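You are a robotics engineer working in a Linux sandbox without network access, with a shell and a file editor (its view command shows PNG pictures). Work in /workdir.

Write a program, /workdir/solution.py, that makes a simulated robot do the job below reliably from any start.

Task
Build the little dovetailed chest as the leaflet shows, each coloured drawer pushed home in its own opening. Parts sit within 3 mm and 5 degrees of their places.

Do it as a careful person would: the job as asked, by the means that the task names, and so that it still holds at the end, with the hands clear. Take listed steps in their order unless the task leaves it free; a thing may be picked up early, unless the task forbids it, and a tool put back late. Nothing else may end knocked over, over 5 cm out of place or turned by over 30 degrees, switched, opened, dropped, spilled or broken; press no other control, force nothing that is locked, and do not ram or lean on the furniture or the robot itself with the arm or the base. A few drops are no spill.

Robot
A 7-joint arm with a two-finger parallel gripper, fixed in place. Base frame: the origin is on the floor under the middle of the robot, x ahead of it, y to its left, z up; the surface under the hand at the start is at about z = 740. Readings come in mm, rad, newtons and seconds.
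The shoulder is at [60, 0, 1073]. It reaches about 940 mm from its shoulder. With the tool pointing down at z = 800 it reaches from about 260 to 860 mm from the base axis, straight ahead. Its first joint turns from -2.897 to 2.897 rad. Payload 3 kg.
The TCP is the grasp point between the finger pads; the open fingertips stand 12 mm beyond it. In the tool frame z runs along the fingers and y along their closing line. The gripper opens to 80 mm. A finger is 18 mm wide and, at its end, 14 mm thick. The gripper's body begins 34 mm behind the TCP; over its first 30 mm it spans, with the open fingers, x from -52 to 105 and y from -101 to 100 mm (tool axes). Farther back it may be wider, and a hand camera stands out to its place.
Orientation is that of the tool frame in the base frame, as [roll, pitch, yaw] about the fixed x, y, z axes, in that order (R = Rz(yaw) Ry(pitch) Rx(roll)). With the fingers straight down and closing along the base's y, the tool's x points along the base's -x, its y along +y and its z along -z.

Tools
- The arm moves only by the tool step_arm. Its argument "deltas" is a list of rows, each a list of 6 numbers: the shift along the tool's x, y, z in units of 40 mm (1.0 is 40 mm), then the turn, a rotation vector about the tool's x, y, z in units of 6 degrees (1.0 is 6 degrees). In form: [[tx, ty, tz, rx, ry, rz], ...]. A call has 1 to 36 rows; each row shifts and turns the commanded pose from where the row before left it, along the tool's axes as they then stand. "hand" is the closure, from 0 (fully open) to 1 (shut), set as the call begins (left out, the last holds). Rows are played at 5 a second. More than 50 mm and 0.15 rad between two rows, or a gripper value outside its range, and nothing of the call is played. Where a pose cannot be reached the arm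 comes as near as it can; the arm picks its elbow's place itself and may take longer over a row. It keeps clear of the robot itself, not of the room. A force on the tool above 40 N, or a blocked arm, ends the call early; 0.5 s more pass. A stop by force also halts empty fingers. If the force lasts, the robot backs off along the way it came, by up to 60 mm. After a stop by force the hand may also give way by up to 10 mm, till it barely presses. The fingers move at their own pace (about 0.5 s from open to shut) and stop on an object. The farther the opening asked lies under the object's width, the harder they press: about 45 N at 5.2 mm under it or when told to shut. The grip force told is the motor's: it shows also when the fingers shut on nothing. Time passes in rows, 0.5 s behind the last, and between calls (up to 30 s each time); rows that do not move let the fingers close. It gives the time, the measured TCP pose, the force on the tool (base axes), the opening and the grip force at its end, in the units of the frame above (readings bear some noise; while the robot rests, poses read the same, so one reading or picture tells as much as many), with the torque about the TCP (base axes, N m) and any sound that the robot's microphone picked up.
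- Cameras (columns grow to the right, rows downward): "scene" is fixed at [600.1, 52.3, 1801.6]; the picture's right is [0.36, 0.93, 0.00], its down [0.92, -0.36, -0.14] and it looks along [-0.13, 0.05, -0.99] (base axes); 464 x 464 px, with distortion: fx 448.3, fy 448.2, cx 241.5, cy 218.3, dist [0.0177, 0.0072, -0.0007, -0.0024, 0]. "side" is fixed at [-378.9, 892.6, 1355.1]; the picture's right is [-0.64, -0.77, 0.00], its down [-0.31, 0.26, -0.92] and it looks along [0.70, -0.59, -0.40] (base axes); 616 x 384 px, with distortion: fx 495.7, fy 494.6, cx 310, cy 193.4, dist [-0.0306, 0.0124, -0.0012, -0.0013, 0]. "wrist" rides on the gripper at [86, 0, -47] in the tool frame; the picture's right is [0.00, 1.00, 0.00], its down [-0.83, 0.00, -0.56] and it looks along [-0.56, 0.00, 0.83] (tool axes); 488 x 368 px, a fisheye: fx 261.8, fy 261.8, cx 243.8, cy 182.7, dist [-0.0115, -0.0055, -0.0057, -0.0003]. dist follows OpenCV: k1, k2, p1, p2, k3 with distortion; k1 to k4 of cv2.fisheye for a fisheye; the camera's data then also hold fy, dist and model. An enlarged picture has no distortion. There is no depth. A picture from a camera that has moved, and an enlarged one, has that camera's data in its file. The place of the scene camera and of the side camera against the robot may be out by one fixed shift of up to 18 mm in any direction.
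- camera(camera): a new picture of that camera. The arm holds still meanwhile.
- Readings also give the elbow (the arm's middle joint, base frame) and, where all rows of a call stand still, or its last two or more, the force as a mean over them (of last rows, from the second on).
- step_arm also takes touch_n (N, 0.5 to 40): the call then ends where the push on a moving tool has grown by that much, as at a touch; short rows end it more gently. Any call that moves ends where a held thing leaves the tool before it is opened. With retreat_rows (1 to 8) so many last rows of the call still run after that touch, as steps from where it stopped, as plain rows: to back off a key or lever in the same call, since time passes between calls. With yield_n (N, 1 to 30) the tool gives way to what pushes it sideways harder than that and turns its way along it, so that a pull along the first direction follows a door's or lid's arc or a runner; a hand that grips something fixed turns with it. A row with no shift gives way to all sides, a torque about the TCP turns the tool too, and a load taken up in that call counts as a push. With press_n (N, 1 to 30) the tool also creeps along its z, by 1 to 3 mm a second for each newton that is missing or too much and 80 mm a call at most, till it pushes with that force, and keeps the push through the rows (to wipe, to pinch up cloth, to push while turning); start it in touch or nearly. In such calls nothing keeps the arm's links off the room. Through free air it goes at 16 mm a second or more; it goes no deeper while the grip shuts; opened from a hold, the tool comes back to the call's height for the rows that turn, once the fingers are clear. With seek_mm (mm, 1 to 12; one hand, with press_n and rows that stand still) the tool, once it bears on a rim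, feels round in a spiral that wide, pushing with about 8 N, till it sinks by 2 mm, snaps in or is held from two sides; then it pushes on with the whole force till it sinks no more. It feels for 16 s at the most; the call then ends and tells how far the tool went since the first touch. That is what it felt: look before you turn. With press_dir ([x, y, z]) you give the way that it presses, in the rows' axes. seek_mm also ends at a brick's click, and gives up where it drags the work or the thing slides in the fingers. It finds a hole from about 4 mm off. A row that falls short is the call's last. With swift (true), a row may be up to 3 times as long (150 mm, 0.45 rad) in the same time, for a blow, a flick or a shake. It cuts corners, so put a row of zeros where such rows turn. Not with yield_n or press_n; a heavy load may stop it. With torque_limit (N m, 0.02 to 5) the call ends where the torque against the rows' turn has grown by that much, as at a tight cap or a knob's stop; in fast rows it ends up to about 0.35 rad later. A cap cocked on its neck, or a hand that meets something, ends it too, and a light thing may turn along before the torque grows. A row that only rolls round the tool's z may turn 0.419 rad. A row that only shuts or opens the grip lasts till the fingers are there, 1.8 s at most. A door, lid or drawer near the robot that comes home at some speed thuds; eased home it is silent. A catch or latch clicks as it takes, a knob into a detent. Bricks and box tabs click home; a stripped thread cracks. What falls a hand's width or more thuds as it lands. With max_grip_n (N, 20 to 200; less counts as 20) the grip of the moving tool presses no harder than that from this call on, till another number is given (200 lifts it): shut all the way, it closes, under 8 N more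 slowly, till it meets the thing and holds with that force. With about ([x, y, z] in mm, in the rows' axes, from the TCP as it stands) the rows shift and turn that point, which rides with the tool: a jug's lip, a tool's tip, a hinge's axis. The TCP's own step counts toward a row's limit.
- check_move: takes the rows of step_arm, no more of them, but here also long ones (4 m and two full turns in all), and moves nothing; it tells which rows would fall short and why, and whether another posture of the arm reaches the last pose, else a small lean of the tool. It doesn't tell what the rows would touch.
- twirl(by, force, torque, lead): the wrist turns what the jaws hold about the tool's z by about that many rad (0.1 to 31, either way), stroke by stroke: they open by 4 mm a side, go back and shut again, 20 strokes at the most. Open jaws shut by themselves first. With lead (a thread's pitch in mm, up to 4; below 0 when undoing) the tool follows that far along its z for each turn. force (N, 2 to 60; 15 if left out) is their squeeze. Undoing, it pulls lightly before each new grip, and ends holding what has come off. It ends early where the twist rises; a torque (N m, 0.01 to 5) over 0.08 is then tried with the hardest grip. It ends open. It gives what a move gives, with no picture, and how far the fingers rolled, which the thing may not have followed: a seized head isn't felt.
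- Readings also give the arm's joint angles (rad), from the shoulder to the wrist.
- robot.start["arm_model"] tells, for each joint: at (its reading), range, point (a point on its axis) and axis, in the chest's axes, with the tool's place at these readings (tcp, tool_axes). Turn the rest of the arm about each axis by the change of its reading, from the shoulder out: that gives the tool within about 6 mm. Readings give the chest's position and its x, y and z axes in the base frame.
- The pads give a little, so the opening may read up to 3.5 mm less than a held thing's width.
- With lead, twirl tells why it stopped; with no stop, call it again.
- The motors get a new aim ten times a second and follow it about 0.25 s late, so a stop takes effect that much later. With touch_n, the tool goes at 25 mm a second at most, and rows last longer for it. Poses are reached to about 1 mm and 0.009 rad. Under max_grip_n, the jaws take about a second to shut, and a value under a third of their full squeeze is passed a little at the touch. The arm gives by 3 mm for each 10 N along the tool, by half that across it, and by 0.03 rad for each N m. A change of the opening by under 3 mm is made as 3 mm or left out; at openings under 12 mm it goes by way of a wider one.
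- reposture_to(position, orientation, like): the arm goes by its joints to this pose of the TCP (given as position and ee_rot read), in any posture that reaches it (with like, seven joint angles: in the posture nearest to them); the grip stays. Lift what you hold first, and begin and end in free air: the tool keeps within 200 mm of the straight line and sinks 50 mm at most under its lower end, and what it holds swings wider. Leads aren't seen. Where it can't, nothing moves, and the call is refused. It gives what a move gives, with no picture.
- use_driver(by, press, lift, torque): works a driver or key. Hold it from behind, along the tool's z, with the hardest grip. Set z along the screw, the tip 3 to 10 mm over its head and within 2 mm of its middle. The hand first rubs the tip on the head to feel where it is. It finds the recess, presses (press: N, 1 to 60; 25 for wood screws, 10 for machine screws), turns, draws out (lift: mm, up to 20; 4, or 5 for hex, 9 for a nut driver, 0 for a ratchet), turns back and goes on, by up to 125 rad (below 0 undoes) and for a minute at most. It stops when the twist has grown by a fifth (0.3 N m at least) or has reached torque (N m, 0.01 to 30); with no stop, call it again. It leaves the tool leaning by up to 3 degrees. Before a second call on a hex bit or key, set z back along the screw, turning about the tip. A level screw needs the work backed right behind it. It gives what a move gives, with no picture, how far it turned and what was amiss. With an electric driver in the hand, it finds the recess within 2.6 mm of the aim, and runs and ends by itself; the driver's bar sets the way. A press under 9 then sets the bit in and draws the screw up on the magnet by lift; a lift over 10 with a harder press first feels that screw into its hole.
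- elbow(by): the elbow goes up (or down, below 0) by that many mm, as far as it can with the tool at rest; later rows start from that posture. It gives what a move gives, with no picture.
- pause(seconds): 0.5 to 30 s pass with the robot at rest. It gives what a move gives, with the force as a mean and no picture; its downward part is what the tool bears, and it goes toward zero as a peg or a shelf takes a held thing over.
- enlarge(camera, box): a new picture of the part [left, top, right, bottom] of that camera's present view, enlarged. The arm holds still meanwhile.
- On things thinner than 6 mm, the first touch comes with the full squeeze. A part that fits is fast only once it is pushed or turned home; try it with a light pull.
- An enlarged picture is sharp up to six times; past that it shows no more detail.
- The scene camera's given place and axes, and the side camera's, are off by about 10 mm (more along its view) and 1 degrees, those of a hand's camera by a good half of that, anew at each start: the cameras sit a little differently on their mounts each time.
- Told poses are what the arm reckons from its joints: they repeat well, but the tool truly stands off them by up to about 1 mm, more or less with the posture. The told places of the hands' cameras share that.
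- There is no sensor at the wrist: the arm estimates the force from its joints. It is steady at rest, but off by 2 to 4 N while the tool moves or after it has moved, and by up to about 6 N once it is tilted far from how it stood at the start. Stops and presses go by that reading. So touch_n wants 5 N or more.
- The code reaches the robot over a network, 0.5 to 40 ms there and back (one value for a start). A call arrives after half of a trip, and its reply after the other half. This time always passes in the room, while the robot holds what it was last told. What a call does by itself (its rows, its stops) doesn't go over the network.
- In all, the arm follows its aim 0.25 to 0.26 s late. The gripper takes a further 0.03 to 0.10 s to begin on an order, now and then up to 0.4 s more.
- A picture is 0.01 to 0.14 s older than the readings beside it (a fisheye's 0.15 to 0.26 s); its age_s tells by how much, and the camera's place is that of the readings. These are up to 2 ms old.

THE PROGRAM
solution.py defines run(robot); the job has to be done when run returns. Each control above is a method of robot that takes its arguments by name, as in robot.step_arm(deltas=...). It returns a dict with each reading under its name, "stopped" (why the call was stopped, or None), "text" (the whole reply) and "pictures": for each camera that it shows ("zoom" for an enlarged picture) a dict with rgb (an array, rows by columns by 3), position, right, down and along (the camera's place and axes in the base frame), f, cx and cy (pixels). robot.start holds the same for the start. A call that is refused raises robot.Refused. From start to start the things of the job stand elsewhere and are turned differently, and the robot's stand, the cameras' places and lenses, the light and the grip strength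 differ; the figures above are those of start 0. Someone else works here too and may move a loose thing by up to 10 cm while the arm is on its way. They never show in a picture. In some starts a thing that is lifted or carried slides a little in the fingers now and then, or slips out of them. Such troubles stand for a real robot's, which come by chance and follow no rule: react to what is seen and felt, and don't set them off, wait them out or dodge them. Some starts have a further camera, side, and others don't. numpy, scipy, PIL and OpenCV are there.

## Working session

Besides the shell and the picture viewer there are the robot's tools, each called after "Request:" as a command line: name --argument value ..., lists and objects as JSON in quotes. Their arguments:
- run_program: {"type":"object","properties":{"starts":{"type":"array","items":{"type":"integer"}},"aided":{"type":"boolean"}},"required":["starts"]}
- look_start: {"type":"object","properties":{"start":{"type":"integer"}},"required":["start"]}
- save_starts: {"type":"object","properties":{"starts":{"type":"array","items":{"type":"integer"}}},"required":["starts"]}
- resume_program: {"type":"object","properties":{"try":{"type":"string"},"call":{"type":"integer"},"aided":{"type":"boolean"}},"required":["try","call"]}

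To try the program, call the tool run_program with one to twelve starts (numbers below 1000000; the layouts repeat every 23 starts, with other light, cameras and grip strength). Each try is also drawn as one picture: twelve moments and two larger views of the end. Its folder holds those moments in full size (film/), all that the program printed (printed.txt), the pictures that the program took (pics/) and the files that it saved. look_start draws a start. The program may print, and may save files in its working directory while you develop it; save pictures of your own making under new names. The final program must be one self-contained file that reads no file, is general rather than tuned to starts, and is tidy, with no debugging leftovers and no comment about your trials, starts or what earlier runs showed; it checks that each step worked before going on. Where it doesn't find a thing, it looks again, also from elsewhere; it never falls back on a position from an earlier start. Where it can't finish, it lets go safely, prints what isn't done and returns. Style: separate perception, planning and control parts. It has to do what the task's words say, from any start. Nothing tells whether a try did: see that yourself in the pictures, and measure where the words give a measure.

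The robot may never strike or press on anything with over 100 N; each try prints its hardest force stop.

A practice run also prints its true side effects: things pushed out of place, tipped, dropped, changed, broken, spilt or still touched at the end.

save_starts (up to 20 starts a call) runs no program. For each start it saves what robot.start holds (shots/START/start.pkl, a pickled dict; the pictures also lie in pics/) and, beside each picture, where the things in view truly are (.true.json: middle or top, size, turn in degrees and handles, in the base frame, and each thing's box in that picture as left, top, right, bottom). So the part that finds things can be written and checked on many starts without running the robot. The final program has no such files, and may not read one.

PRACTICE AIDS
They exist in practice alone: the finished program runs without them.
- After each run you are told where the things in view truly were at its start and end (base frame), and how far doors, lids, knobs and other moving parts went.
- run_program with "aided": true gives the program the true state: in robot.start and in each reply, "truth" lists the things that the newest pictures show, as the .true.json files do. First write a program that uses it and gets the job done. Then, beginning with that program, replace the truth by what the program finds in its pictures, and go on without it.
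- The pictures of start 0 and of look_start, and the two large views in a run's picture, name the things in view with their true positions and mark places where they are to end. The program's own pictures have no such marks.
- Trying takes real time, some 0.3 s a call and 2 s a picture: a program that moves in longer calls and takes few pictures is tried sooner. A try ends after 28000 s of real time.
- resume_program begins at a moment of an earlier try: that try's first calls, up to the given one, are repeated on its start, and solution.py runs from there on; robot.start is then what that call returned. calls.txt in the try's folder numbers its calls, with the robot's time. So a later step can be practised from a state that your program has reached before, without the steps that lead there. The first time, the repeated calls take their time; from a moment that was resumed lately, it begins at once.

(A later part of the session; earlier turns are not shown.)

```bash
cd /workdir && ls && wc -l src/* && cat src/p_job.py
```

```text
__pycache__
bak
build.sh
dev
final.sh
lg.sh
mont.py
pics
resume.sh
runs
shots
sm.sh
solution.py
src
start0
tr.py
v
xlib.py
   115 src/a_geometry.py
   288 src/b_models.py
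   176 src/c_views.py
   276 src/d_search.py
   338 src/e_eye.py
    92 src/g_kinematics.py
   697 src/h_planning.py
   114 src/k_control.py
   299 src/m_scout.py
   507 src/p_job.py
  2902 total


# ======================================================================================
# Control: handling the parts, and the job itself
# ======================================================================================

# How far before its joint a part is lined up, and how far in it is first tried, downwards and inwards.
NEAR, PROBE, PUSH_PROBE = 2.5, 3.0, 7.0
# Where, across its way, a part is tried in turn at the mouth of its joint.
HOPS = ((0, 0), (0, 0), (0.7, 0), (-0.7, 0), (0, 0.7), (0, -0.7), (0, 0))
# How far from its place (mm), and how much askew (degrees), a part may seem and count as home.
HOME, ASKEW = 1.5, 3.0
# How often a step is begun afresh before the job is given up.
PATIENCE = 10


class Handler:
    """Picks parts up and sets them down."""

    def __init__(self, mover, eye, scout, world):
        self.mover, self.eye, self.scout, self.world = mover, eye, scout, world
        self.arm, self.planner = mover.arm, mover.planner
        self.grasp = self.stance = None

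    def held_grasp(self):
        """The grasp as it is now, with any slide in the fingers."""
        return replace(self.grasp, tool=inv(self.world.load.pose))

    def grip(self, body, grasp, view):
        """Close the fingers on the body from the place of the view; gives its pose in them."""
        arm, tool = self.arm, view.told(body.pose @ grasp.tool)
        arm.reach([backed(tool, 24)], step=24)
        if grasp.tight:
            arm.line_up(backed(tool, 14), np.array([[0, -40, 12.0], [0, 40, 12.0]]), tool[:3, :3].T * [[1], [5], [1]])
        arm.reach([tool], step=6, touch_n=10)
        arm.clasp()
        log("grip", body.name, arm.gap, arm.force)  #dev
        self.grasp, self.stance = grasp, on_bench(body.shape, body.pose)
        if not max(grasp.width - 5.5, 1.5) < arm.gap < grasp.width + 1.5:
            self.let_go()
            raise Trouble(f"the fingers missed the {body.name}")
        # Closing lines the part up with the pads, but does not move it along them.
        return untwist(twist(inv(arm.pose) @ tool) * [1, 0, 1, 0, 1, 0]) @ inv(grasp.tool)

    def let_go(self, body=None):
        """Open the fingers and leave; along the body, where they open too little to be sure not to brush it."""
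        arm = self.arm
        arm.fingers(self.grasp.opening)
        if self.grasp.tight and body is not None:
            up = upright_axis(body.pose)
            arm.nudge(max(0.0, ((extent(body) - arm.pose[:3, 3]) @ up).max() + 20) * up, step=6)
        arm.glide([backed(arm.pose)], step=15, rest=2)

    def pick(self, body, grasp, views):
        world = self.world
        self.planner.shunned.add(grasp)
        self.arm.fingers(grasp.opening)
        self.mover.travel(backed(body.pose @ grasp.tool))
        view, others, before = self.eye.look(extent(body)), world.others(body), body.pose
        fit_edges([*views, view], [body], others)
        if support(body, [view], others) < PLAINLY_SEEN:
            best_fit(body, guesses_near(body, [view], self.eye, others, 3), [*views, view], others, world)
        share = support(body, [view], others)
        log("hover", body.name, share, gap_between(before, body.pose))  #dev
        show("hover " + body.name, [view], [body])  #dev
        if share < CHANCE:
            world.set_loose(body, before)
            raise Trouble(f"the {body.name} does not look as it did")
        if grasp.low:
            world.set_loose(body, settled(body.shape, body.pose))
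        world.set_held(body, self.grip(body, grasp, view))
        self.planner.shunned.clear()
        self.arm.reach([lifted(self.arm.pose, 30)], step=10)

    def set_down(self, pose):
        """Stand the held part on the bench at this pose."""
        arm, body = self.arm, self.world.load
        self.mover.travel(lifted(pose @ inv(body.pose), STANDOFF))
        view = self.eye.look(moved(arm.pose @ body.pose, body.shape.corners))
        follow_load([view], self.eye, self.world, may_slide=True)
        log("set down", six(body.parent.local))  #dev
        show("setdown", [view], [body])  #dev
        tool = pose @ inv(body.pose)
        arm.reach([lifted(tool, STANDOFF)], step=10)
        if arm.glide([lifted(tool, 5)], step=10, touch_n=12):
            arm.relearn_aim()
            arm.glide([lifted(tool, -1.5)], step=2, rest=1, touch_n=12)
        log("landed", arm.force, six(inv(tool) @ arm.pose))  #dev
        if arm.pose[2, 3] > tool[2, 3] + 6:
            self.world.add_snag(pose)
            raise Trouble(f"the {body.name} met something before it was down")
        # If the arm still pressed, it would spring as the fingers open and might upset the part.
        arm.glide([arm.pose], rest=1)
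        self.world.set_loose(body, arm.pose @ body.pose)
        self.let_go(body)

    def shove(self, body):
        """Push a part that cannot be gripped where it lies, so that it has to be looked for anew."""
        arm, stroke = self.arm, self.planner.shove_for(body)
        log("shove", body.name, stroke and [six(pose) for pose in stroke])  #dev
        if stroke:
            start, end = stroke
            arm.fingers(0)
            self.mover.travel(lifted(start, 40))
            arm.reach([start], step=6, touch_n=10)
            arm.glide([end], step=6, touch_n=12)
            arm.glide([lifted(blend(arm.pose, start, 0.1), height) for height in (0, 60)], step=15)
            arm.fingers(80)
        self.world.forget(body, arm.pose if stroke else body.pose)

    def find(self, body):
        views = self.scout.locate(body)
        if not views:
            raise Trouble(f"the {body.name} is not where it was")
        return views

    def fetch(self, body):
        """Pick the part up so that it can be fitted, first turning it over or freeing it if need be.

        Gives False, with empty fingers, if the part proves to be in its joint already.
        """
        world, planner = self.world, self.planner
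        for _ in range(7):
            views = self.find(body)
            local = in_joint(body.name, inv(world["base"].pose) @ body.pose, -2)
            if local is not None:
                world.set_seated(body)
                body.local = local
                return False
            world.set_loose(body, settled(body.shape, body.pose) if tilt_of(body.pose) > 45 else body.pose)
            if grasp := planner.grasp_for(body, self.arm.joints):
                log("grasp", body.name, grasp.cost, grasp.tool[:3, 3], tilt_of(grasp.tool))  #dev
                self.pick(body, grasp, views)
                return True
            if staging := planner.staging_for(body):
                part, (grasp, pose) = body, staging
            elif clearing := planner.clearing_for(body):
                part, grasp, pose = clearing
                views = self.find(part)
            else:
                break
            log("stage", part.name, grasp.width, grasp.tool[:3, 3], tilt_of(part.pose @ grasp.tool), six(pose))  #dev
            self.pick(part, grasp, views)
            self.set_down(pose)
        planner.shunned.clear()
        self.shove(body)
        raise Trouble(f"the {body.name} cannot be gripped")

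    def put_away(self):
        """Draw the held part out of its joint, if it is there, and set it down on the bench."""
        arm, body, base = self.arm, self.world.load, self.world["base"].pose
        joint, seat = JOINTS[body.shape], PARTS[body.name][1]
        local = in_joint(body.name, inv(base) @ arm.pose @ body.pose, STANDOFF)
        if local is not None:
            distance = joint.depth + STANDOFF - joint.distance_out(local, seat)
            arm.nudge(-distance * base[:3, :3] @ joint.way, step=4.0)
        arm.glide([lifted(arm.pose, 20)], step=10, rest=2)
        grasp = self.held_grasp()
        for stance in [self.stance] if grasp.weak else [stance for stance, _, _ in stages_of(body.name)]:
            if has_room(stance, grasp, (), 6.0):
                if parking := self.planner.parking_for(body, [grasp], stance, [base[:3, 3]]):
                    return self.set_down(parking[1])
        self.release_here()

    def release_here(self):
        """The last resort: lower what is held till it bears on something, and let go of it."""
        arm, body = self.arm, self.world.load
        arm.glide([lifted(arm.pose, TABLE + 12 - arm.pose[2, 3])], step=5, touch_n=8)
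        if body:
            self.world.forget(body, arm.pose @ body.pose)
        self.let_go()

    def empty_hand(self):
        """After a trouble: end with the fingers open and clear of everything."""
        arm, world = self.arm, self.world
        with suppress(Trouble):
            arm.glide([], rest=2)
        if world.load and not arm.has_dropped:
            self.put_away()
            return
        if world.load:
            world.forget(world.load, arm.pose @ world.load.pose)
        if arm.held_width and not arm.has_dropped:
            self.let_go()
        else:
            arm.held_width = 0.0
            arm.glide([backed(arm.pose, 30)], step=15)
        self.mover.rise(200)
        arm.fingers(80)


class Fitter:
    """Puts parts into the chest, and moves the chest to where there is room for that."""

    def __init__(self, handler):
        self.handler, self.arm, self.mover, self.planner = handler, handler.arm, handler.mover, handler.planner
        self.eye, self.scout, self.world = handler.eye, handler.scout, handler.world

    # ---------------------------------------------------------------- watching

    def watch_chest(self, close_up=None, pushes=(), may_slide=False):
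        """Look at the chest and the held part from where the hand is, and correct their poses."""
        world, load = self.world, self.world.load
        points = [extent(part) for part in world.chest]
        points += [moved(self.arm.pose @ load.pose, load.shape.corners)] if load else []
        views = [self.eye.look(np.vstack(points), 8)]
        if close_up is not None:
            views.append(self.eye.look(close_up, 12))
            views[1].tool = views[0].tool
        if load:
            follow_load(views, self.eye, world, may_slide)
        held = support(load, views, world.others()) if load else 0  #dev
        share = follow_chest(views, self.eye, world, pushes)
        log("watch", share, held, six(world["base"].pose)[[0, 1, 2, 5]], six(load.parent.local) if load else "")  #dev
        show("watch", views, world.chest + ([load] if load else []))  #dev
        if share < 0.42:
            raise Trouble("the chest does not look as it should")
        for part in world.chest[1:]:
            if part.name not in DRAWERS:
                part.prior = blend(PARTS[part.name][1], part.local, 0.6)
        return views

    def aim(self, pushes=(), may_slide=False):
        """Look at the held part and at the mouth of its joint."""
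        body, base = self.world.load, self.world["base"]
        joint, seat = JOINTS[body.shape], PARTS[body.name][1]
        mouth = moved(base.pose @ joint.out(joint.depth), seat[:3, 3] + joint.tips)
        corners = moved(self.arm.pose @ body.pose, body.shape.corners)
        return self.watch_chest(np.vstack([mouth, corners]), pushes, may_slide)[0]

    def pushed_poses(self, body, distance):
        """Where the chest may be after a push on this part's place by up to this distance."""
        x = PARTS[body.name][1][0, 3]
        return [self.world["base"].pose @ about((x, -46, 0), shift(0, part * distance) @ rz(part * turn))
                for part in (0.5, 1.0) for turn in {0.0, distance * x / 70}]

    def tool_for(self, view, out, aside=(0, 0, 0)):
        """The tool pose that holds the part `out` mm from home, and so far aside."""
        body = self.world.load
        place = frame(aside) @ JOINTS[body.shape].out(out) @ seat_of(body.name, self.world)
        return view.told(self.world["base"].pose @ place @ inv(body.pose))

    def still_out(self, view):
        """How far each of the held part's leading tips is from home."""
        body = self.world.load
        joint, seat = JOINTS[body.shape], PARTS[body.name][1]
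        tips = seat[:3, 3] + joint.tips
        return (tips - moved(inv(self.world["base"].pose) @ view.pose_of(body) @ inv(seat), tips)) @ joint.way

    # ---------------------------------------------------------------- inserting

    def approach(self):
        """Carry the held part to just before its joint."""
        world, body = self.world, self.world.load
        joint, seat = JOINTS[body.shape], PARTS[body.name][1]
        self.mover.travel(world["base"].pose @ joint.out(joint.depth + STANDOFF) @ seat @ inv(body.pose))
        view = self.aim(may_slide=True)
        self.check_grasp()
        self.arm.reach([self.tool_for(view, joint.depth + STANDOFF)], step=10)
        self.arm.reach([self.tool_for(view, joint.depth + 2 * NEAR)], step=10, touch_n=12)

    def check_grasp(self):
        """Make sure that a part that has slid in the fingers can still be fitted as it is held."""
        world, handler = self.world, self.handler
        grasp = handler.held_grasp()
        if max(gap_between(grasp.tool, handler.grasp.tool)) > 3:
            log("slid", six(inv(handler.grasp.tool) @ grasp.tool))  #dev
            if not self.planner.can_insert(world.load.name, grasp, world["base"].pose, world.others(*world.chest)):
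                self.planner.shunned.add(handler.grasp)
                raise Trouble(f"the {world.load.name} has slid in the fingers")
            handler.grasp = grasp

    def enter(self):
        """Bring the held part's leading edge into its joint."""
        arm, body = self.arm, self.world.load
        joint, seat = JOINTS[body.shape], PARTS[body.name][1]
        probe = PROBE if joint.way == DOWN else PUSH_PROBE
        for hop in HOPS:
            view = self.aim(may_slide=True)
            self.check_grasp()
            axes = self.world["base"].pose[:3, :3]
            way, tips = axes @ joint.way, moved(body.pose @ inv(seat), seat[:3, 3] + joint.tips)
            goal = self.tool_for(view, joint.depth + NEAR, (*hop, 0) if joint.way == DOWN else (hop[0], 0, hop[1]))
            arm.line_up(goal, tips, (axes / np.where(joint.way, 1.0, 0.3)).T)
            start, aim = arm.pose, arm.aim
            arm.nudge((NEAR + probe) * way, step=1.5, rest=2)
            short = NEAR + probe - (arm.pose - start)[:3, 3] @ way
            log("probe", hop, short, ((moved(arm.pose, tips) - moved(goal, tips)) @ axes).ravel(), arm.force @ axes)  #dev
            # Feeling round would turn the long back panel in the fingers.
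            if joint.way == DOWN and short > 1.4 and body.shape is not BACK:
                arm.glide([], rest=3, press_n=8, seek_mm=2.5, press_dir=(way @ arm.pose[:3, :3]).tolist())
            view = self.aim(self.pushed_poses(body, probe) if joint.way == INWARD else ())
            log("entered", joint.depth - self.still_out(view))  #dev
            if self.still_out(view).max() < joint.depth - probe / 2:
                return view
            arm.glide([frame(-NEAR * way) @ aim], step=4.0)
        raise Trouble(f"the {body.name} does not go in")

    def slide_home(self, view):
        """Move the entered part on as far as the hand can take it, and let go of it."""
        arm, world, body = self.arm, self.world, self.world.load
        joint, pressed = JOINTS[body.shape], False
        short = release_gap(body.name, self.handler.grasp) or 0.0
        for _ in range(8):
            left = self.still_out(view).mean() - short
            log("slide", left, arm.force)  #dev
            if left < (2.5 if pressed else 0.3):
                world.set_seated(body)
                body.local = joint.out(short) @ body.local
                self.handler.let_go()
                return
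            pressed = left < 40
            stroke = left + 1.2 if pressed else 35
            # The joint guides the part, so the view may only correct its way a little.
            straight = frame(stroke * world["base"].pose[:3, :3] @ joint.way) @ arm.pose
            goal = self.tool_for(view, short + left - stroke)
            excess = max(np.divide(gap_between(straight, goal), (1.2, 0.8)))
            arrived = arm.glide([blend(straight, goal, 1 / max(excess, 1))], step=4.0, rest=2, touch_n=12)
            view = self.aim(may_slide=not arrived)
        raise Trouble(f"the {body.name} does not go home")

    def inspect(self, body, pushes=()):
        """Look at a part that sits in the chest; gives whether it is home."""
        world, joint, seat = self.world, JOINTS[body.shape], PARTS[body.name][1]
        along = abs(np.array(joint.way))
        body.expect(body.local, np.add(SEATED, np.r_[2.0 * along, 1.0 * (1 - along)]))
        views = self.watch_chest(extent(body), pushes)
        log("inspect", body.name, six(inv(seat) @ body.local))  #dev
        gone = is_gone(body, views, world.chest)
        body.expect(body.local, SEATED)
        if gone:
            raise Trouble(f"the {body.name} is not in its place")
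        return joint.distance_out(body.local, seat) < HOME and gap_between(seat, body.local)[1] < ASKEW

    def settle(self, body):
        """Make sure that a part that is in its joint is all the way home."""
        is_home = self.inspect(body)
        for _ in range(4):
            if is_home:
                return
            if body.shape is DRAWER:
                self.push_drawer(body)
            else:
                self.regrip(body)
            self.scout.face_chest()
            is_home = self.inspect(body, pushes=self.pushed_poses(body, 2.0))
        raise Trouble(f"the {body.name} is not home")

    def regrip(self, body):
        """Take hold of a part that leans or is not all the way in; set it straight and move it on."""
        grasp = self.planner.grasp_for(body, self.arm.joints)
        if grasp is None:
            raise Trouble(f"the {body.name} cannot be gripped")
        self.arm.fingers(grasp.opening)
        self.mover.travel(backed(body.pose @ grasp.tool))
        self.world.set_held(body, self.handler.grip(body, grasp, self.watch_chest()[0]))
        view = self.aim()
        self.arm.glide([self.tool_for(view, self.still_out(view).max() + 0.5)], step=3.0, rest=2, touch_n=12)
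        self.slide_home(self.aim(may_slide=True))

    def push_drawer(self, body):
        """Push a drawer in by its knob."""
        world, arm = self.world, self.arm
        base, seat = world["base"].pose, PARTS[body.name][1]
        tool = self.planner.push_for(body.name, base, world.others(*world.chest))
        if tool is None:
            raise Trouble(f"the {body.name} drawer cannot be reached")
        arm.fingers(0)
        self.mover.travel(base @ shift(0, body.local[1, 3] - seat[1, 3] - 10, 0) @ tool)
        arm.glide([base @ shift(0, 1.8, 0) @ tool], step=4.0, rest=1, touch_n=15)
        log("pushed", arm.force, six(inv(base @ tool) @ arm.pose))  #dev
        reached = inv(base) @ arm.pose
        body.local = shift(0, min(0.0, (reached - tool)[1, 3]), 0) @ seat
        arm.glide([base @ shift(0, -25, 0) @ reached, base @ shift(0, -45, 30) @ reached], step=20)
        arm.fingers(80)

    # ---------------------------------------------------------------- moving the chest

    def handle_for(self, way):
        """A part of the chest, and the grasp of it that takes the chest along most of the way."""
        world, planner, obstacles = self.world, self.planner, self.world.others(*self.world.chest)
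        handle = world["top"] if world["top"] in world.chest else world.chest[1]
        best, count = None, 0
        for grasp in grasps_of(handle.shape):
            if count < len(way) and grasp.cost <= 2 and planner.can_pick(handle, grasp, world.others(handle)):
                tools = [pose @ handle.local @ grasp.tool for pose in way]
                reached = planner.run_length(tools, grasp.opening, obstacles)
                best, count = (grasp, reached) if reached > count else (best, count)
        if count < min(2, len(way)):
            raise Trouble("the chest cannot be moved")
        return handle, best, count

    def move_chest(self, way):
        """Slide the chest along the bench by a part that sits in it."""
        world, arm, base = self.world, self.arm, self.world["base"]
        while way:
            handle, grasp, count = self.handle_for(way)
            log("move chest", len(way), count)  #dev
            arm.fingers(grasp.opening)
            self.mover.travel(backed(handle.pose @ grasp.tool))
            self.handler.grip(handle, grasp, self.watch_chest()[0])
            hold = inv(base.pose) @ arm.pose
            try:
                arm.glide([lifted(pose @ hold, 0.8) for pose in way[:count]], step=20, rest=2)
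            finally:
                world.set_loose(base, on_bench(BASE, arm.pose @ inv(hold)))
            self.handler.let_go()
            self.watch_chest(pushes=[base.pose])
            way = way[count - 1:] if count < len(way) else []


class Builder:
    """Fits the parts in the leaflet's order, and starts a step afresh when it goes wrong."""

    def __init__(self, robot):
        self.arm, self.world = Arm(robot), World()
        self.planner = Planner(Kinematics(robot.start, self.world), self.world)
        self.eye = Eye(robot, self.arm)
        self.mover = Mover(self.arm, self.planner)
        self.scout = Scout(robot, self.mover, self.eye, self.world)
        self.handler = Handler(self.mover, self.eye, self.scout, self.world)
        self.fitter = Fitter(self.handler)
        self.done, self.sited = {"base"}, False

    def still_to_do(self):
        return [name for name in PARTS if name not in self.done]

    def next_parts(self):
        """The parts still to do; of the two sides, the one that is easier to fit comes first."""
        world, todo = self.world, self.still_to_do()
        if len(world.chest) == 1:
            grasps = [self.planner.grasp_for(world[name], self.arm.joints) for name in todo[:2]]
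            if grasps[0] is None or (grasps[1] is not None and grasps[1].cost < grasps[0].cost):
                todo[:2] = todo[1::-1]
        return sorted(todo, key=lambda name: world[name] not in world.chest)

    def make_room(self, todo):
        """Once the chest has a side to hold it by, move it to where the parts can be fitted."""
        if len(self.world.chest) > 1 and not (self.sited and self.planner.can_fit_here(todo[0])):
            way = self.planner.way_to_site(todo)
            log("site", way and six(way[-1]))  #dev
            self.fitter.move_chest(way)
            self.sited = way is not None

    def fit_next(self):
        world, fitter = self.world, self.fitter
        self.scout.find_missing()
        todo = self.next_parts()
        body = world[todo[0]]
        if body not in world.chest:
            self.make_room(todo)
            if body.name in ("shelf", "red"):
                self.scout.check_chest()
            if self.handler.fetch(body):
                fitter.approach()
                fitter.slide_home(fitter.enter())
            else:
                self.scout.face_chest()
        else:
            self.scout.face_chest()
        fitter.settle(body)
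        self.done.add(body.name)

    def review(self):
        """Look the chest over; what has left it or come out of it is to be done again."""
        self.scout.check_chest()
        self.done &= {part.name for part in self.world.chest}

    def build(self):
        troubles, shaken = Counter(), False
        if not self.world.bodies:
            self.scout.survey()
        while todo := self.still_to_do():
            checkpoint(self)  #dev
            try:
                if shaken:
                    self.handler.empty_hand()
                    self.review()
                shaken = False
                self.fit_next()
                if not self.still_to_do():
                    self.review()
            except Trouble:
                log("TROUBLE", __import__("sys").exc_info()[1])  #dev
                shaken, troubles[todo[0]] = True, troubles[todo[0]] + 1
                if troubles[todo[0]] > PATIENCE:
                    raise

    def finish(self):
        """End with empty, open fingers, high over the bench."""
        with suppress(Trouble):
            self.handler.empty_hand()
        with suppress(Trouble):
            if self.arm.held_width:
                self.handler.release_here()
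        with suppress(Trouble):
            self.mover.rise(250)


def run(robot):
    builder = Builder(robot)
    try:
        builder.build()
        print("The chest is built and its drawers are home.")
    except Trouble as trouble:
        print(f"Gave up: {trouble}. Not done: {', '.join(builder.still_to_do()) or 'the last check'}.")
    builder.finish()
```

```bash
cd /workdir && cat src/b_models.py src/c_views.py
```

```text
# ======================================================================================
# Models of the parts and of the hand
# ======================================================================================

AIR, LIGHT, DARK, PAINT, ROUND, GREY, PAPER, PLY = range(8)


class Solid:
    """A convex prism: an outline in x, y between two heights."""

    def __init__(self, outline, low, high, material=LIGHT, pose=np.eye(4)):
        n = len(outline)
        self.recipe = outline, low, high, material, pose
        self.corners = moved(pose, [(x, y, z) for z in (low, high) for x, y in outline])
        ring = [(i, (i + 1) % n) for i in range(n)]
        self.edges = ring + [(i + n, j + n) for i, j in ring] + [(i, i + n) for i in range(n)]
        self.planes = np.unique(ConvexHull(self.corners).equations.round(5) + 0.0, axis=0)
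        self.material = material

    def placed(self, pose):
        return Solid(*self.recipe[:4], pose @ self.recipe[4])

    def wire(self, step=3.0):
        """Points along all its edges."""
        ends = [(self.corners[i], self.corners[j]) for i, j in self.edges]
        return np.vstack([np.linspace(a, b, 2 + int(np.linalg.norm(b - a) / step)) for a, b in ends])


def block(x0, x1, y0, y1, z0, z1, material=LIGHT):
    return Solid([(x0, y0), (x1, y0), (x1, y1), (x0, y1)], z0, z1, material)


def disc(radius, corners=8):
    angles = (np.arange(corners) + 0.5) * 2 * np.pi / corners
    return radius * np.c_[np.cos(angles), np.sin(angles)]


class Volume:
    """A union of convex solids."""

    def __init__(self, solids):
        self.solids = solids
        most = max(len(s.planes) for s in solids)
        self.planes = np.array([np.resize(s.planes, (most, 4)) for s in solids], np.float32)
        self.corners = np.vstack([s.corners for s in solids])
        self.low, self.high = self.corners.min(0), self.corners.max(0)
        self.radius = np.linalg.norm(self.corners, axis=1).max()
        self.wire = np.unique(np.vstack([s.wire() for s in solids]).round(2), axis=0)

    def _heights(self, points):
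        flat = self.planes.reshape(-1, 4)
        heights = flat[:, :3] @ np.asarray(points, np.float32).T + flat[:, 3:]
        return heights.reshape(*self.planes.shape[:2], -1)

    def distance(self, points):
        """Distance of points from the volume: never too large, and below 0 inside it."""
        return self._heights(points).max(1).min(0)

    def material_at(self, points):
        materials = np.full(len(points), AIR, np.int8)
        for solid in sorted(self.solids, key=lambda solid: solid.material):
            inside = np.arange(len(points))
            for plane in solid.planes:
                inside = inside[points[inside] @ plane[:3] + plane[3] <= 0]
            materials[inside] = solid.material
        return materials

    def hides(self, points, eye, shrink=0.2):
        """Which points lie behind the volume, seen from `eye`."""
        start = self._heights(points) + shrink
        slope = self._heights([eye]) + shrink - start
        crossing = -start / np.where(abs(slope) < 1e-6, 1e-6, slope)
        entering = slope <= -1e-6
        enter = np.where(entering, crossing, 0).max(1)
        leave = np.where(entering, 1, crossing).min(1)
        return (np.maximum(enter, 0) < np.minimum(leave, 1)).any(0)


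class Shape(Volume):
    """A thing's volume, with points along its edges and over its faces.

    `symmetries` are turns that leave it the same, `lookalikes` turns that nearly do, and
    `stances` turns in which it can rest on the bench.
    """

    def __init__(self, solids, fillets, symmetries=(), lookalikes=(), stances=(), step=1.5):
        super().__init__(solids)
        self.symmetries = [np.eye(4), *symmetries]
        self.lookalikes = [np.eye(4), *lookalikes]
        self.stances = [np.eye(4), *stances]
        self._sample_edges(step, fillets)
        self._sample_faces(3 * step)

    def _sample_edges(self, step, fillets):
        ends = [solid.corners[[i, j]] for solid in self.solids if solid.material != ROUND
                for i, j in solid.edges]
        samples, lines = [], {}
        for start, end in ends:
            along, count = unit(end - start), int((np.linalg.norm(end - start) - 1.0) / step)
            along *= np.sign(along @ [0.31, 0.53, 0.79])
            line = lines.setdefault(tuple(np.r_[along, np.cross(start, along)].round(2) + 0.0), len(lines))
            samples += [(*(start + end) / 2 + (k - (count - 1) / 2) * step * along, *along, line)
                        for k in range(count)]
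        points, directions, numbers = np.split(np.array(samples), [3, 6], axis=1)
        # A ring round each point tells a true edge from a seam between two solids.
        across = unit(np.cross(directions, [0.31, 0.53, 0.79]))
        angles = np.arange(72)[:, None] * np.pi / 36 + 0.013
        ring = (across[:, None] * np.cos(angles)
                + np.cross(directions, across)[:, None] * np.sin(angles))
        stuff = self.material_at((points[:, None] + 0.15 * ring).reshape(-1, 3)).reshape(-1, 72)
        air = (stuff == AIR).sum(1)
        mixed = sum((stuff == m).any(1).astype(int) for m in (LIGHT, DARK, PAINT)) > 1
        keep = (air > 3) & ((abs(air - 36) > 5) | mixed)
        kept = np.flatnonzero(keep)
        kept = kept[np.sort(np.unique(points[kept].round(1), axis=0, return_index=True)[1])]
        convex = air[kept] > 41
        self.edge_points, self.edge_directions = points[kept], directions[kept]
        self.edge_line = numbers[kept, 0].astype(int)
        self.edge_outward = unit((ring * (stuff == AIR)[..., None]).sum(1))[kept]
        self.edge_fillet = np.array([fillets.get(m, 0.0) for m in stuff[kept].max(1)]) * convex
        self.edge_weight = np.where(convex, 1.0, np.where(mixed[kept], 0.6, 0.25))
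        self.few_per_edge = np.concatenate([spaced(np.flatnonzero(self.edge_line == line), 6)
                                            for line in np.unique(self.edge_line)])

    def open_edges(self, eye, among=slice(None)):
        """The edge points that the shape itself neither hides from `eye` nor shows end on."""
        chosen = np.arange(len(self.edge_points))[among]
        points = self.edge_points[chosen]
        slant = abs((unit(points - eye) * self.edge_directions[chosen]).sum(1))
        return chosen[(slant < 0.985) & ~self.hides(points, eye, 0.1)]

    def apparent_edges(self, chosen, eye):
        """Where these rounded edges show from `eye`, and how unsure (mm) that is."""
        points, outward = self.edge_points[chosen], self.edge_outward[chosen]
        across = unit(np.cross(points - eye, self.edge_directions[chosen]))
        cosine = (across * outward).sum(1, keepdims=True)
        outline, fillet = abs(cosine) > 0.7, self.edge_fillet[chosen, None]
        marks = points + fillet * (np.where(outline, across * np.sign(cosine), outward) - 1.414 * outward)
        return marks, (0.07 + fillet * np.where(outline, 0.15, 0.5))[:, 0]

    def _sample_faces(self, step):
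        axes = [np.arange(-int(h / step), int(h / step) + 1) * step + c
                for c, h in zip((self.low + self.high) / 2, (self.high - self.low) / 2)]
        grid = np.stack(np.meshgrid(*axes), -1).reshape(-1, 3)
        found = []
        for solid in self.solids:
            for plane in solid.planes:
                height = grid @ plane[:3] + plane[3]
                points = (grid - np.outer(height, plane[:3]))[(height >= -step) & (height < 0)]
                margins = np.sort(points @ solid.planes[:, :3].T + solid.planes[:, 3], axis=1)
                points = points[margins[:, -2] < -0.9]
                if len(points):
                    points = points[self.distance(points + 0.3 * plane[:3]) > 0.1]
                    found += [(*p, *plane[:3], solid.material) for p in points]
        found = np.array(found)
        self.face_points, self.face_normals = found[:, :3], found[:, 3:6]
        self.face_material = found[:, 6].astype(int)


def _tails(low, high):
    """The dovetails at both ends of the base and of the top."""
    solids = []
    for s in (-1, 1):
        root, end = s * 59.6, s * 72.0
        solids.append(Solid([(root, -12.6), (end, -15), (end, 15), (root, 12.6)], low, high))
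        for t in (-1, 1):
            outline = [(root, t * 31.4), (end, t * 29), (end, t * 46), (root, t * 46)]
            solids.append(Solid(outline, low, high))
    return solids


def _base():
    solids = [block(-80, 80, -54, 54, -13, 1, DARK),
              block(-59.6, -3.4, -46, 46, 1, 13), block(3.4, 59.6, -46, 46, 1, 13),
              block(-3.4, 3.4, -46, -40.5, 1, 13), block(-3.4, 3.4, 30.3, 46, 1, 13),
              block(-3.4, 3.4, -40.5, 30.3, 1, 8), *_tails(1, 13)]
    return Shape(solids, {DARK: 2.0}, lookalikes=[rz(180)])


def _side():
    """Its grooved inner face is at -x, the groove for the back panel at +y."""
    solids = [block(-6, 6, -46, 35.8, -40, -3.4, DARK), block(-6, 6, -46, 35.8, 3.4, 40, DARK),
              block(-1, 6, -46, 35.8, -3.4, 3.4, DARK), block(-1, 6, 35.8, 42.6, -40, 40, DARK),
              block(-6, 6, 42.6, 46, -40, 40, DARK)]
    for y, s in itertools.product((-22, 22), (-1, 1)):
        outline = [(-6, y - 9), (6, y - 6.6), (6, y + 6.6), (-6, y + 9)]
        solids.append(Solid(outline, s * 40, s * 51.7, DARK))
    return Shape(solids, {DARK: 0.4}, lookalikes=[rx(180), ry(180), rz(180)],
                 stances=[rx(180), ry(90), ry(-90), rx(90), rx(-90)])


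def _back():
    return Shape([block(-64.6, 64.6, -3, 3, -39.8, 39.8, PLY)], {PLY: 0.6},
                 [rx(180), ry(180), rz(180)], stances=[rx(90), ry(90)])


def _divider():
    solids = [block(-3, 3, -40.9, 40.9, -16, 20.6), block(-3, 3, -35, 35, -20.6, -16)]
    return Shape(solids, {LIGHT: 0.6}, [rz(180)], [rx(180)], [rx(180), rx(90), ry(90)])


def _shelf():
    solids = [block(-64.6, 64.6, -40.9, 40.9, -21.3, -15.3), block(-3, 3, -40.9, 40.9, -15.3, 21.3)]
    return Shape(solids, {LIGHT: 0.6}, [rz(180)], stances=[rx(90)])


def _top():
    solids = [block(-59.6, 59.6, -46, 46, -17.5, -5.5), *_tails(-17.5, -5.5),
              block(-28, 28, -7, 7, -5.5, 17.5, DARK)]
    return Shape(solids, {DARK: 3.0}, [rz(180)], stances=[rx(90), ry(90)])


def _drawer():
    """Its painted front and knob are at -y."""
    solids = [block(-28, 28, -34, -26, -18, 18, PAINT),
              block(-28, -24, -26, 48, -18, 18), block(24, 28, -26, 48, -18, 18),
              block(-24, 24, 44, 48, -18, 18), block(-24, 24, -26, 44, -18, -14),
              Solid(disc(4.3), 34, 41, ROUND, rx(90)), Solid(disc(8.0), 41, 48, ROUND, rx(90))]
    return Shape(solids, {LIGHT: 0.7, PAINT: 0.7}, lookalikes=[ry(180)],
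                 stances=[rx(180), rx(-90), ry(90), ry(-90)])


def _board(width, depth):
    solid = block(-width / 2, width / 2, -depth / 2, depth / 2, -5.5, 5.5, GREY)
    return Shape([solid], {}, [rz(180)], step=4)


def _leaflet():
    """It stands like a tent, with its print towards -y."""
    outline = [(-96.5, -132.5), (96.5, -132.5), (37.5, 132.5)]
    return Shape([Solid(outline, -210, 210, PAPER, rz(90) @ rx(90))], {}, step=6)


@lru_cache(maxsize=None)
def hand_volume(gap):
    """The hand in the tool frame, with its fingers `gap` apart."""
    solids = [block(-21, 21, -102, 102, -115, -34), Solid(disc(50), -230, -103),
              block(-52.5, -21, -20, 20, -100, -44), block(74, 111, -15, 15, -92, -52),
              block(21, 80, -7, 7, -112, -78)]
    return Volume(solids + finger_solids(gap))


def finger_solids(gap, pad=0.0):
    solids = []
    for s in (-1, 1):
        inner = gap / 2
        tip = [(12, inner - pad), (12, inner + 14), (-9, inner + 15), (-9, inner - pad)]
        shank = [(-9, inner + 6), (-9, inner + 15), (-34, inner + 27), (-34, inner + 1)]
        for outline, half in ((tip, 9.3), (shank, 10.7)):
            solids.append(Solid([(z, s * y) for z, y in outline], -half, half, LIGHT, ry(-90)))
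    return solids


BASE, SIDE, BACK, DIVIDER = _base(), _side(), _back(), _divider()
SHELF, TOP, DRAWER = _shelf(), _top(), _drawer()
FIXTURES = {"leaflet": _leaflet(), "carcase board": _board(250, 300), "drawer board": _board(210, 270)}

# Each part's shape and its place in the finished chest, in the frame of the base:
# x to the right and y to the back as seen from the front, z up.
PARTS = {
    "base": (BASE, np.eye(4)),
    "right side": (SIDE, shift(66, 0, 53)),
    "left side": (SIDE, shift(-66, 0, 53) @ ry(180)),
    "back": (BACK, shift(0, 39.2, 52.8)),
    "divider": (DIVIDER, shift(0, -5.1, 29)),
    "shelf": (SHELF, shift(0, -5.1, 71.1)),
    "top": (TOP, shift(0, 0, 110.5)),
    "red": (DRAWER, shift(-31.5, -11.6, 31)),
    "yellow": (DRAWER, shift(31.5, -11.6, 31)),
    "blue": (DRAWER, shift(-31.5, -11.6, 73.8)),
    "green": (DRAWER, shift(31.5, -11.6, 73.8)),
}
DRAWERS = ("red", "yellow", "blue", "green")
# The low rails that hold the thin parts upright on their board.
RACKS = {SIDE: Volume([block(-11, 11, -38, 38, 0, 10)]), BACK: Volume([block(-42, 42, -8, 8, 0, 10)]),
         DIVIDER: Volume([block(-8, 8, -26, 26, 0, 5)])}
SNAG = Volume([block(-25, 25, -25, 25, 0, 20)])
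BOARD_THICKNESS = 11.0
TABLE = 740.0


@lru_cache(maxsize=None)
def carcase_shape(names):
    """These parts, each in its place, as one shape."""
    solids = [solid.placed(PARTS[name][1]) for name in names for solid in PARTS[name][0].solids]
    return Shape(solids, {}, step=2.5)


# ======================================================================================
# Perception: pictures, and the fit of models to their edges
# ======================================================================================

class Node:
    """A pose that pictures may correct, held to `prior` within `spread` (mm, degrees)."""

    def __init__(self, local, spread=(1e3,) * 6, parent=None):
        self.parent = parent
        self.expect(local, spread)

    def expect(self, local, spread):
        self.local = self.prior = local
        self.spread = np.r_[spread[:3], np.radians(spread[3:])]

    @property
    def pose(self):
        return self.local if self.parent is None else self.parent.pose @ self.local


class Body(Node):
    """A thing on the bench, a part of the chest (a child of the base) or a held part."""

    def __init__(self, name, shape, pose):
        super().__init__(pose)
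        self.name, self.shape, self.held = name, shape, False

    @property
    def is_board(self):
        return self.name.endswith("board")


@dataclass
class Edges:
    """Edge points of a model, and what a picture shows near each of them."""
    points: np.ndarray     # in the camera's frame
    scale: np.ndarray      # pixels to the mm
    unsure: np.ndarray     # by how many pixels the whole edge may seem out of place
    normals: np.ndarray    # in the picture
    offsets: np.ndarray    # pixels along the normal to the edge in the picture
    strength: np.ndarray   # its contrast, from 0 to 1
    lit: np.ndarray        # 0 where it is too dark to see anything


class View:
    """An enlarged (so undistorted) picture of the hand's camera."""

    TOOL_SPREAD = (0.25, 0.25, 0.25, 0.05, 0.05, 0.05)

    def __init__(self, picture, tool, gap, mount):
        self.tool, self.mount = Node(tool, self.TOOL_SPREAD), mount
        self.fingers = Volume([*finger_solids(gap, 0.5), block(-22, 22, -103, 103, -115, -33)])
        self.focal, self.centre = picture["f"], np.array([picture["cx"], picture["cy"]])
        self.image = cv2.GaussianBlur(picture["rgb"].astype(np.float32), (0, 0), 0.7)
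        self.size = np.array(self.image.shape[1::-1])

    @property
    def camera(self):
        return self.tool.local @ self.mount.local

    def told(self, pose):
        """A tool pose as the arm would report it near the place of this view."""
        return self.tool.prior @ inv(self.tool.local) @ pose

    def pose_of(self, body):
        return self.tool.local @ body.pose if body.held else body.pose

    def pixels(self, points):
        """Pixels of points given in the camera's frame."""
        return points[..., :2] / np.maximum(points[..., 2:], 1.0) * self.focal + self.centre

    def shows(self, points, others=()):
        """Which points (in the base frame) lie in the picture with nothing before them."""
        eye = self.camera[:3, 3]
        pixels = self.pixels(moved(inv(self.camera), points))
        shown = ((pixels > 3) & (pixels < self.size - 4)).all(1)
        covers = [(self.fingers, self.tool.local, -1.0)]
        # A board must not hide the foot of a part that is taken to stand a little too deep.
        covers += [(other.shape, self.pose_of(other), 3.0 if other.is_board else 0.6) for other in others]
        for volume, pose, shrink in covers:
            back = inv(pose)
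            shown[shown] = ~volume.hides(moved(back, points[shown]), moved(back, eye), shrink)
        return shown

    def measure(self, body, chosen, span):
        """Look for these edge points of a body within `span` pixels of where they should be."""
        shape, relative = body.shape, inv(self.camera) @ self.pose_of(body)
        marks, unsure = shape.apparent_edges(chosen, inv(relative)[:3, 3])
        points = moved(relative, marks)
        pixels, scale = self.pixels(points), self.focal / points[:, 2]
        along = unit(self.pixels(points + 0.1 * shape.edge_directions[chosen] @ relative[:3, :3].T) - pixels)
        normals = along[:, ::-1] * [-1, 1]
        pitch = np.clip(1.5 * scale, 3, 12)[:, None] * along
        return Edges(points, scale, unsure * scale, normals, *self.nearest_edges(pixels, normals, pitch, span))

    def edges_in_sight(self, body, others):
        """The body's edge points that nothing hides."""
        pose, rest = self.pose_of(body), [other for other in others if other is not body]
        chosen = body.shape.open_edges(moved(inv(pose), self.camera[:3, 3]))
        return chosen[self.shows(moved(pose, body.shape.edge_points[chosen]), rest)]

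    def nearest_edges(self, pixels, normals, pitch, span):
        """Distance along the normal to the likeliest edge, its strength, and the light there."""
        steps = np.arange(-span - 1, span + 1.01, 0.5)
        across = pixels[:, None] + normals[:, None] * steps[:, None]
        profile = 0
        for part in (-0.4, -0.2, 0, 0.2, 0.4):
            at = (across + part * pitch[:, None]).astype(np.float32)
            profile += cv2.remap(self.image, at, None, cv2.INTER_CUBIC,
                                 borderMode=cv2.BORDER_REPLICATE) / 5
        slope = np.linalg.norm(profile[:, 2:] - profile[:, :-2], axis=2)
        contrast = slope / (profile[:, 1:-1].mean(2) + 60)
        before, middle, after = slope[:, :-2], slope[:, 1:-1], slope[:, 2:]
        steps, contrast = steps[2:-2], contrast[:, 1:-1]
        merit = np.minimum(contrast, 0.1) * np.exp(-(steps / span) ** 2)
        merit *= (middle >= before) & (middle > after)
        best = np.arange(len(pixels)), merit.argmax(1)
        bend = np.minimum(before[best] - 2 * middle[best] + after[best], -1e-6)
        offsets = steps[best[1]] + np.clip(0.25 * (before[best] - after[best]) / bend, -0.5, 0.5)
        strength = np.clip((contrast[best] - 0.012) / 0.05, 0, 1) * (merit[best] > 0)
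        return offsets, strength, np.clip(profile.max((1, 2)) / 30 - 0.7, 0, 1)


def fit_edges(views, bodies, others=(), spans=(6, 4, 3, 2, 2), also=()):
    """Move the bodies (and the nodes `also`) till their edges lie on those in the views.

    `spans` are the distances in pixels (more for near things) within which edges are looked
    for, round by round.
    """
    grips = [body.parent for body in bodies if body.held]
    nodes = [*bodies, *grips, *also, *{id(view.tool): view.tool for view in views}.values()]
    column = {id(node): 6 * k for k, node in enumerate(nodes)}
    shown = {}
    for turn, span in enumerate(spans):
        stiffness = np.concatenate([node.spread for node in nodes]) ** -2.0
        normal = np.diag(stiffness)
        pull = -stiffness * np.concatenate([twist(inv(n.prior) @ n.local) for n in nodes])
        for view, body in itertools.product(views, bodies):
            pose, key = view.pose_of(body), (id(view), id(body))
            if turn % 3 == 0:
                shown[key] = view.edges_in_sight(body, {*bodies, *others})
            if len(shown[key]) < 5:
                continue
            scale = view.focal / np.linalg.norm((pose - view.camera)[:3, 3])
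            within = round(2 + (span - 2) * np.clip(scale / 3, 1, 2.5))
            edges = view.measure(body, shown[key], within)
            points, offsets = edges.points, edges.offsets
            noise = np.hypot(0.25 * within, 0.05 * edges.scale)
            weight = edges.strength * edges.lit * body.shape.edge_weight[shown[key]] / (3 * noise ** 2)
            weight /= (1 + (offsets / (1.5 * np.hypot(noise, edges.unsure))) ** 2) ** 2
            slope = np.c_[edges.normals, -(edges.normals * points[:, :2]).sum(1) / points[:, 2]]
            slope *= edges.scale[:, None]
            chain = [(body, pose, 1), (view.mount, view.camera, -1)]
            if not body.held:
                chain.append((view.tool, view.tool.local, -1))
            if body.parent is not None:
                chain.append((body.parent, pose @ inv(body.local), 1))
            jacobian = np.zeros((len(points), len(pull)))
            for node, node_pose, sign in chain:
                if id(node) in column:
                    into = inv(node_pose) @ view.camera
                    push, at = slope @ into[:3, :3].T, column[id(node)]
                    jacobian[:, at:at + 6] = sign * np.c_[push, np.cross(moved(into, points), push)]
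            # All points of a straight edge share one error, which limits what a long edge tells.
            lines = body.shape.edge_line[shown[key]]
            member = (np.unique(lines)[:, None] == lines) * edges.unsure
            rows = np.c_[jacobian, offsets]
            shared = (member * weight) @ rows / np.sqrt(1 + member ** 2 @ weight)[:, None]
            sums = rows.T @ (rows * weight[:, None]) - shared.T @ shared
            normal += sums[:-1, :-1]
            pull += sums[:-1, -1]
        damping = np.tile([0.02] * 3 + [50.0] * 3, len(nodes))
        for node, step in zip(nodes, np.linalg.solve(normal + np.diag(damping), pull).reshape(-1, 6)):
            node.local = node.local @ untwist(step)
```

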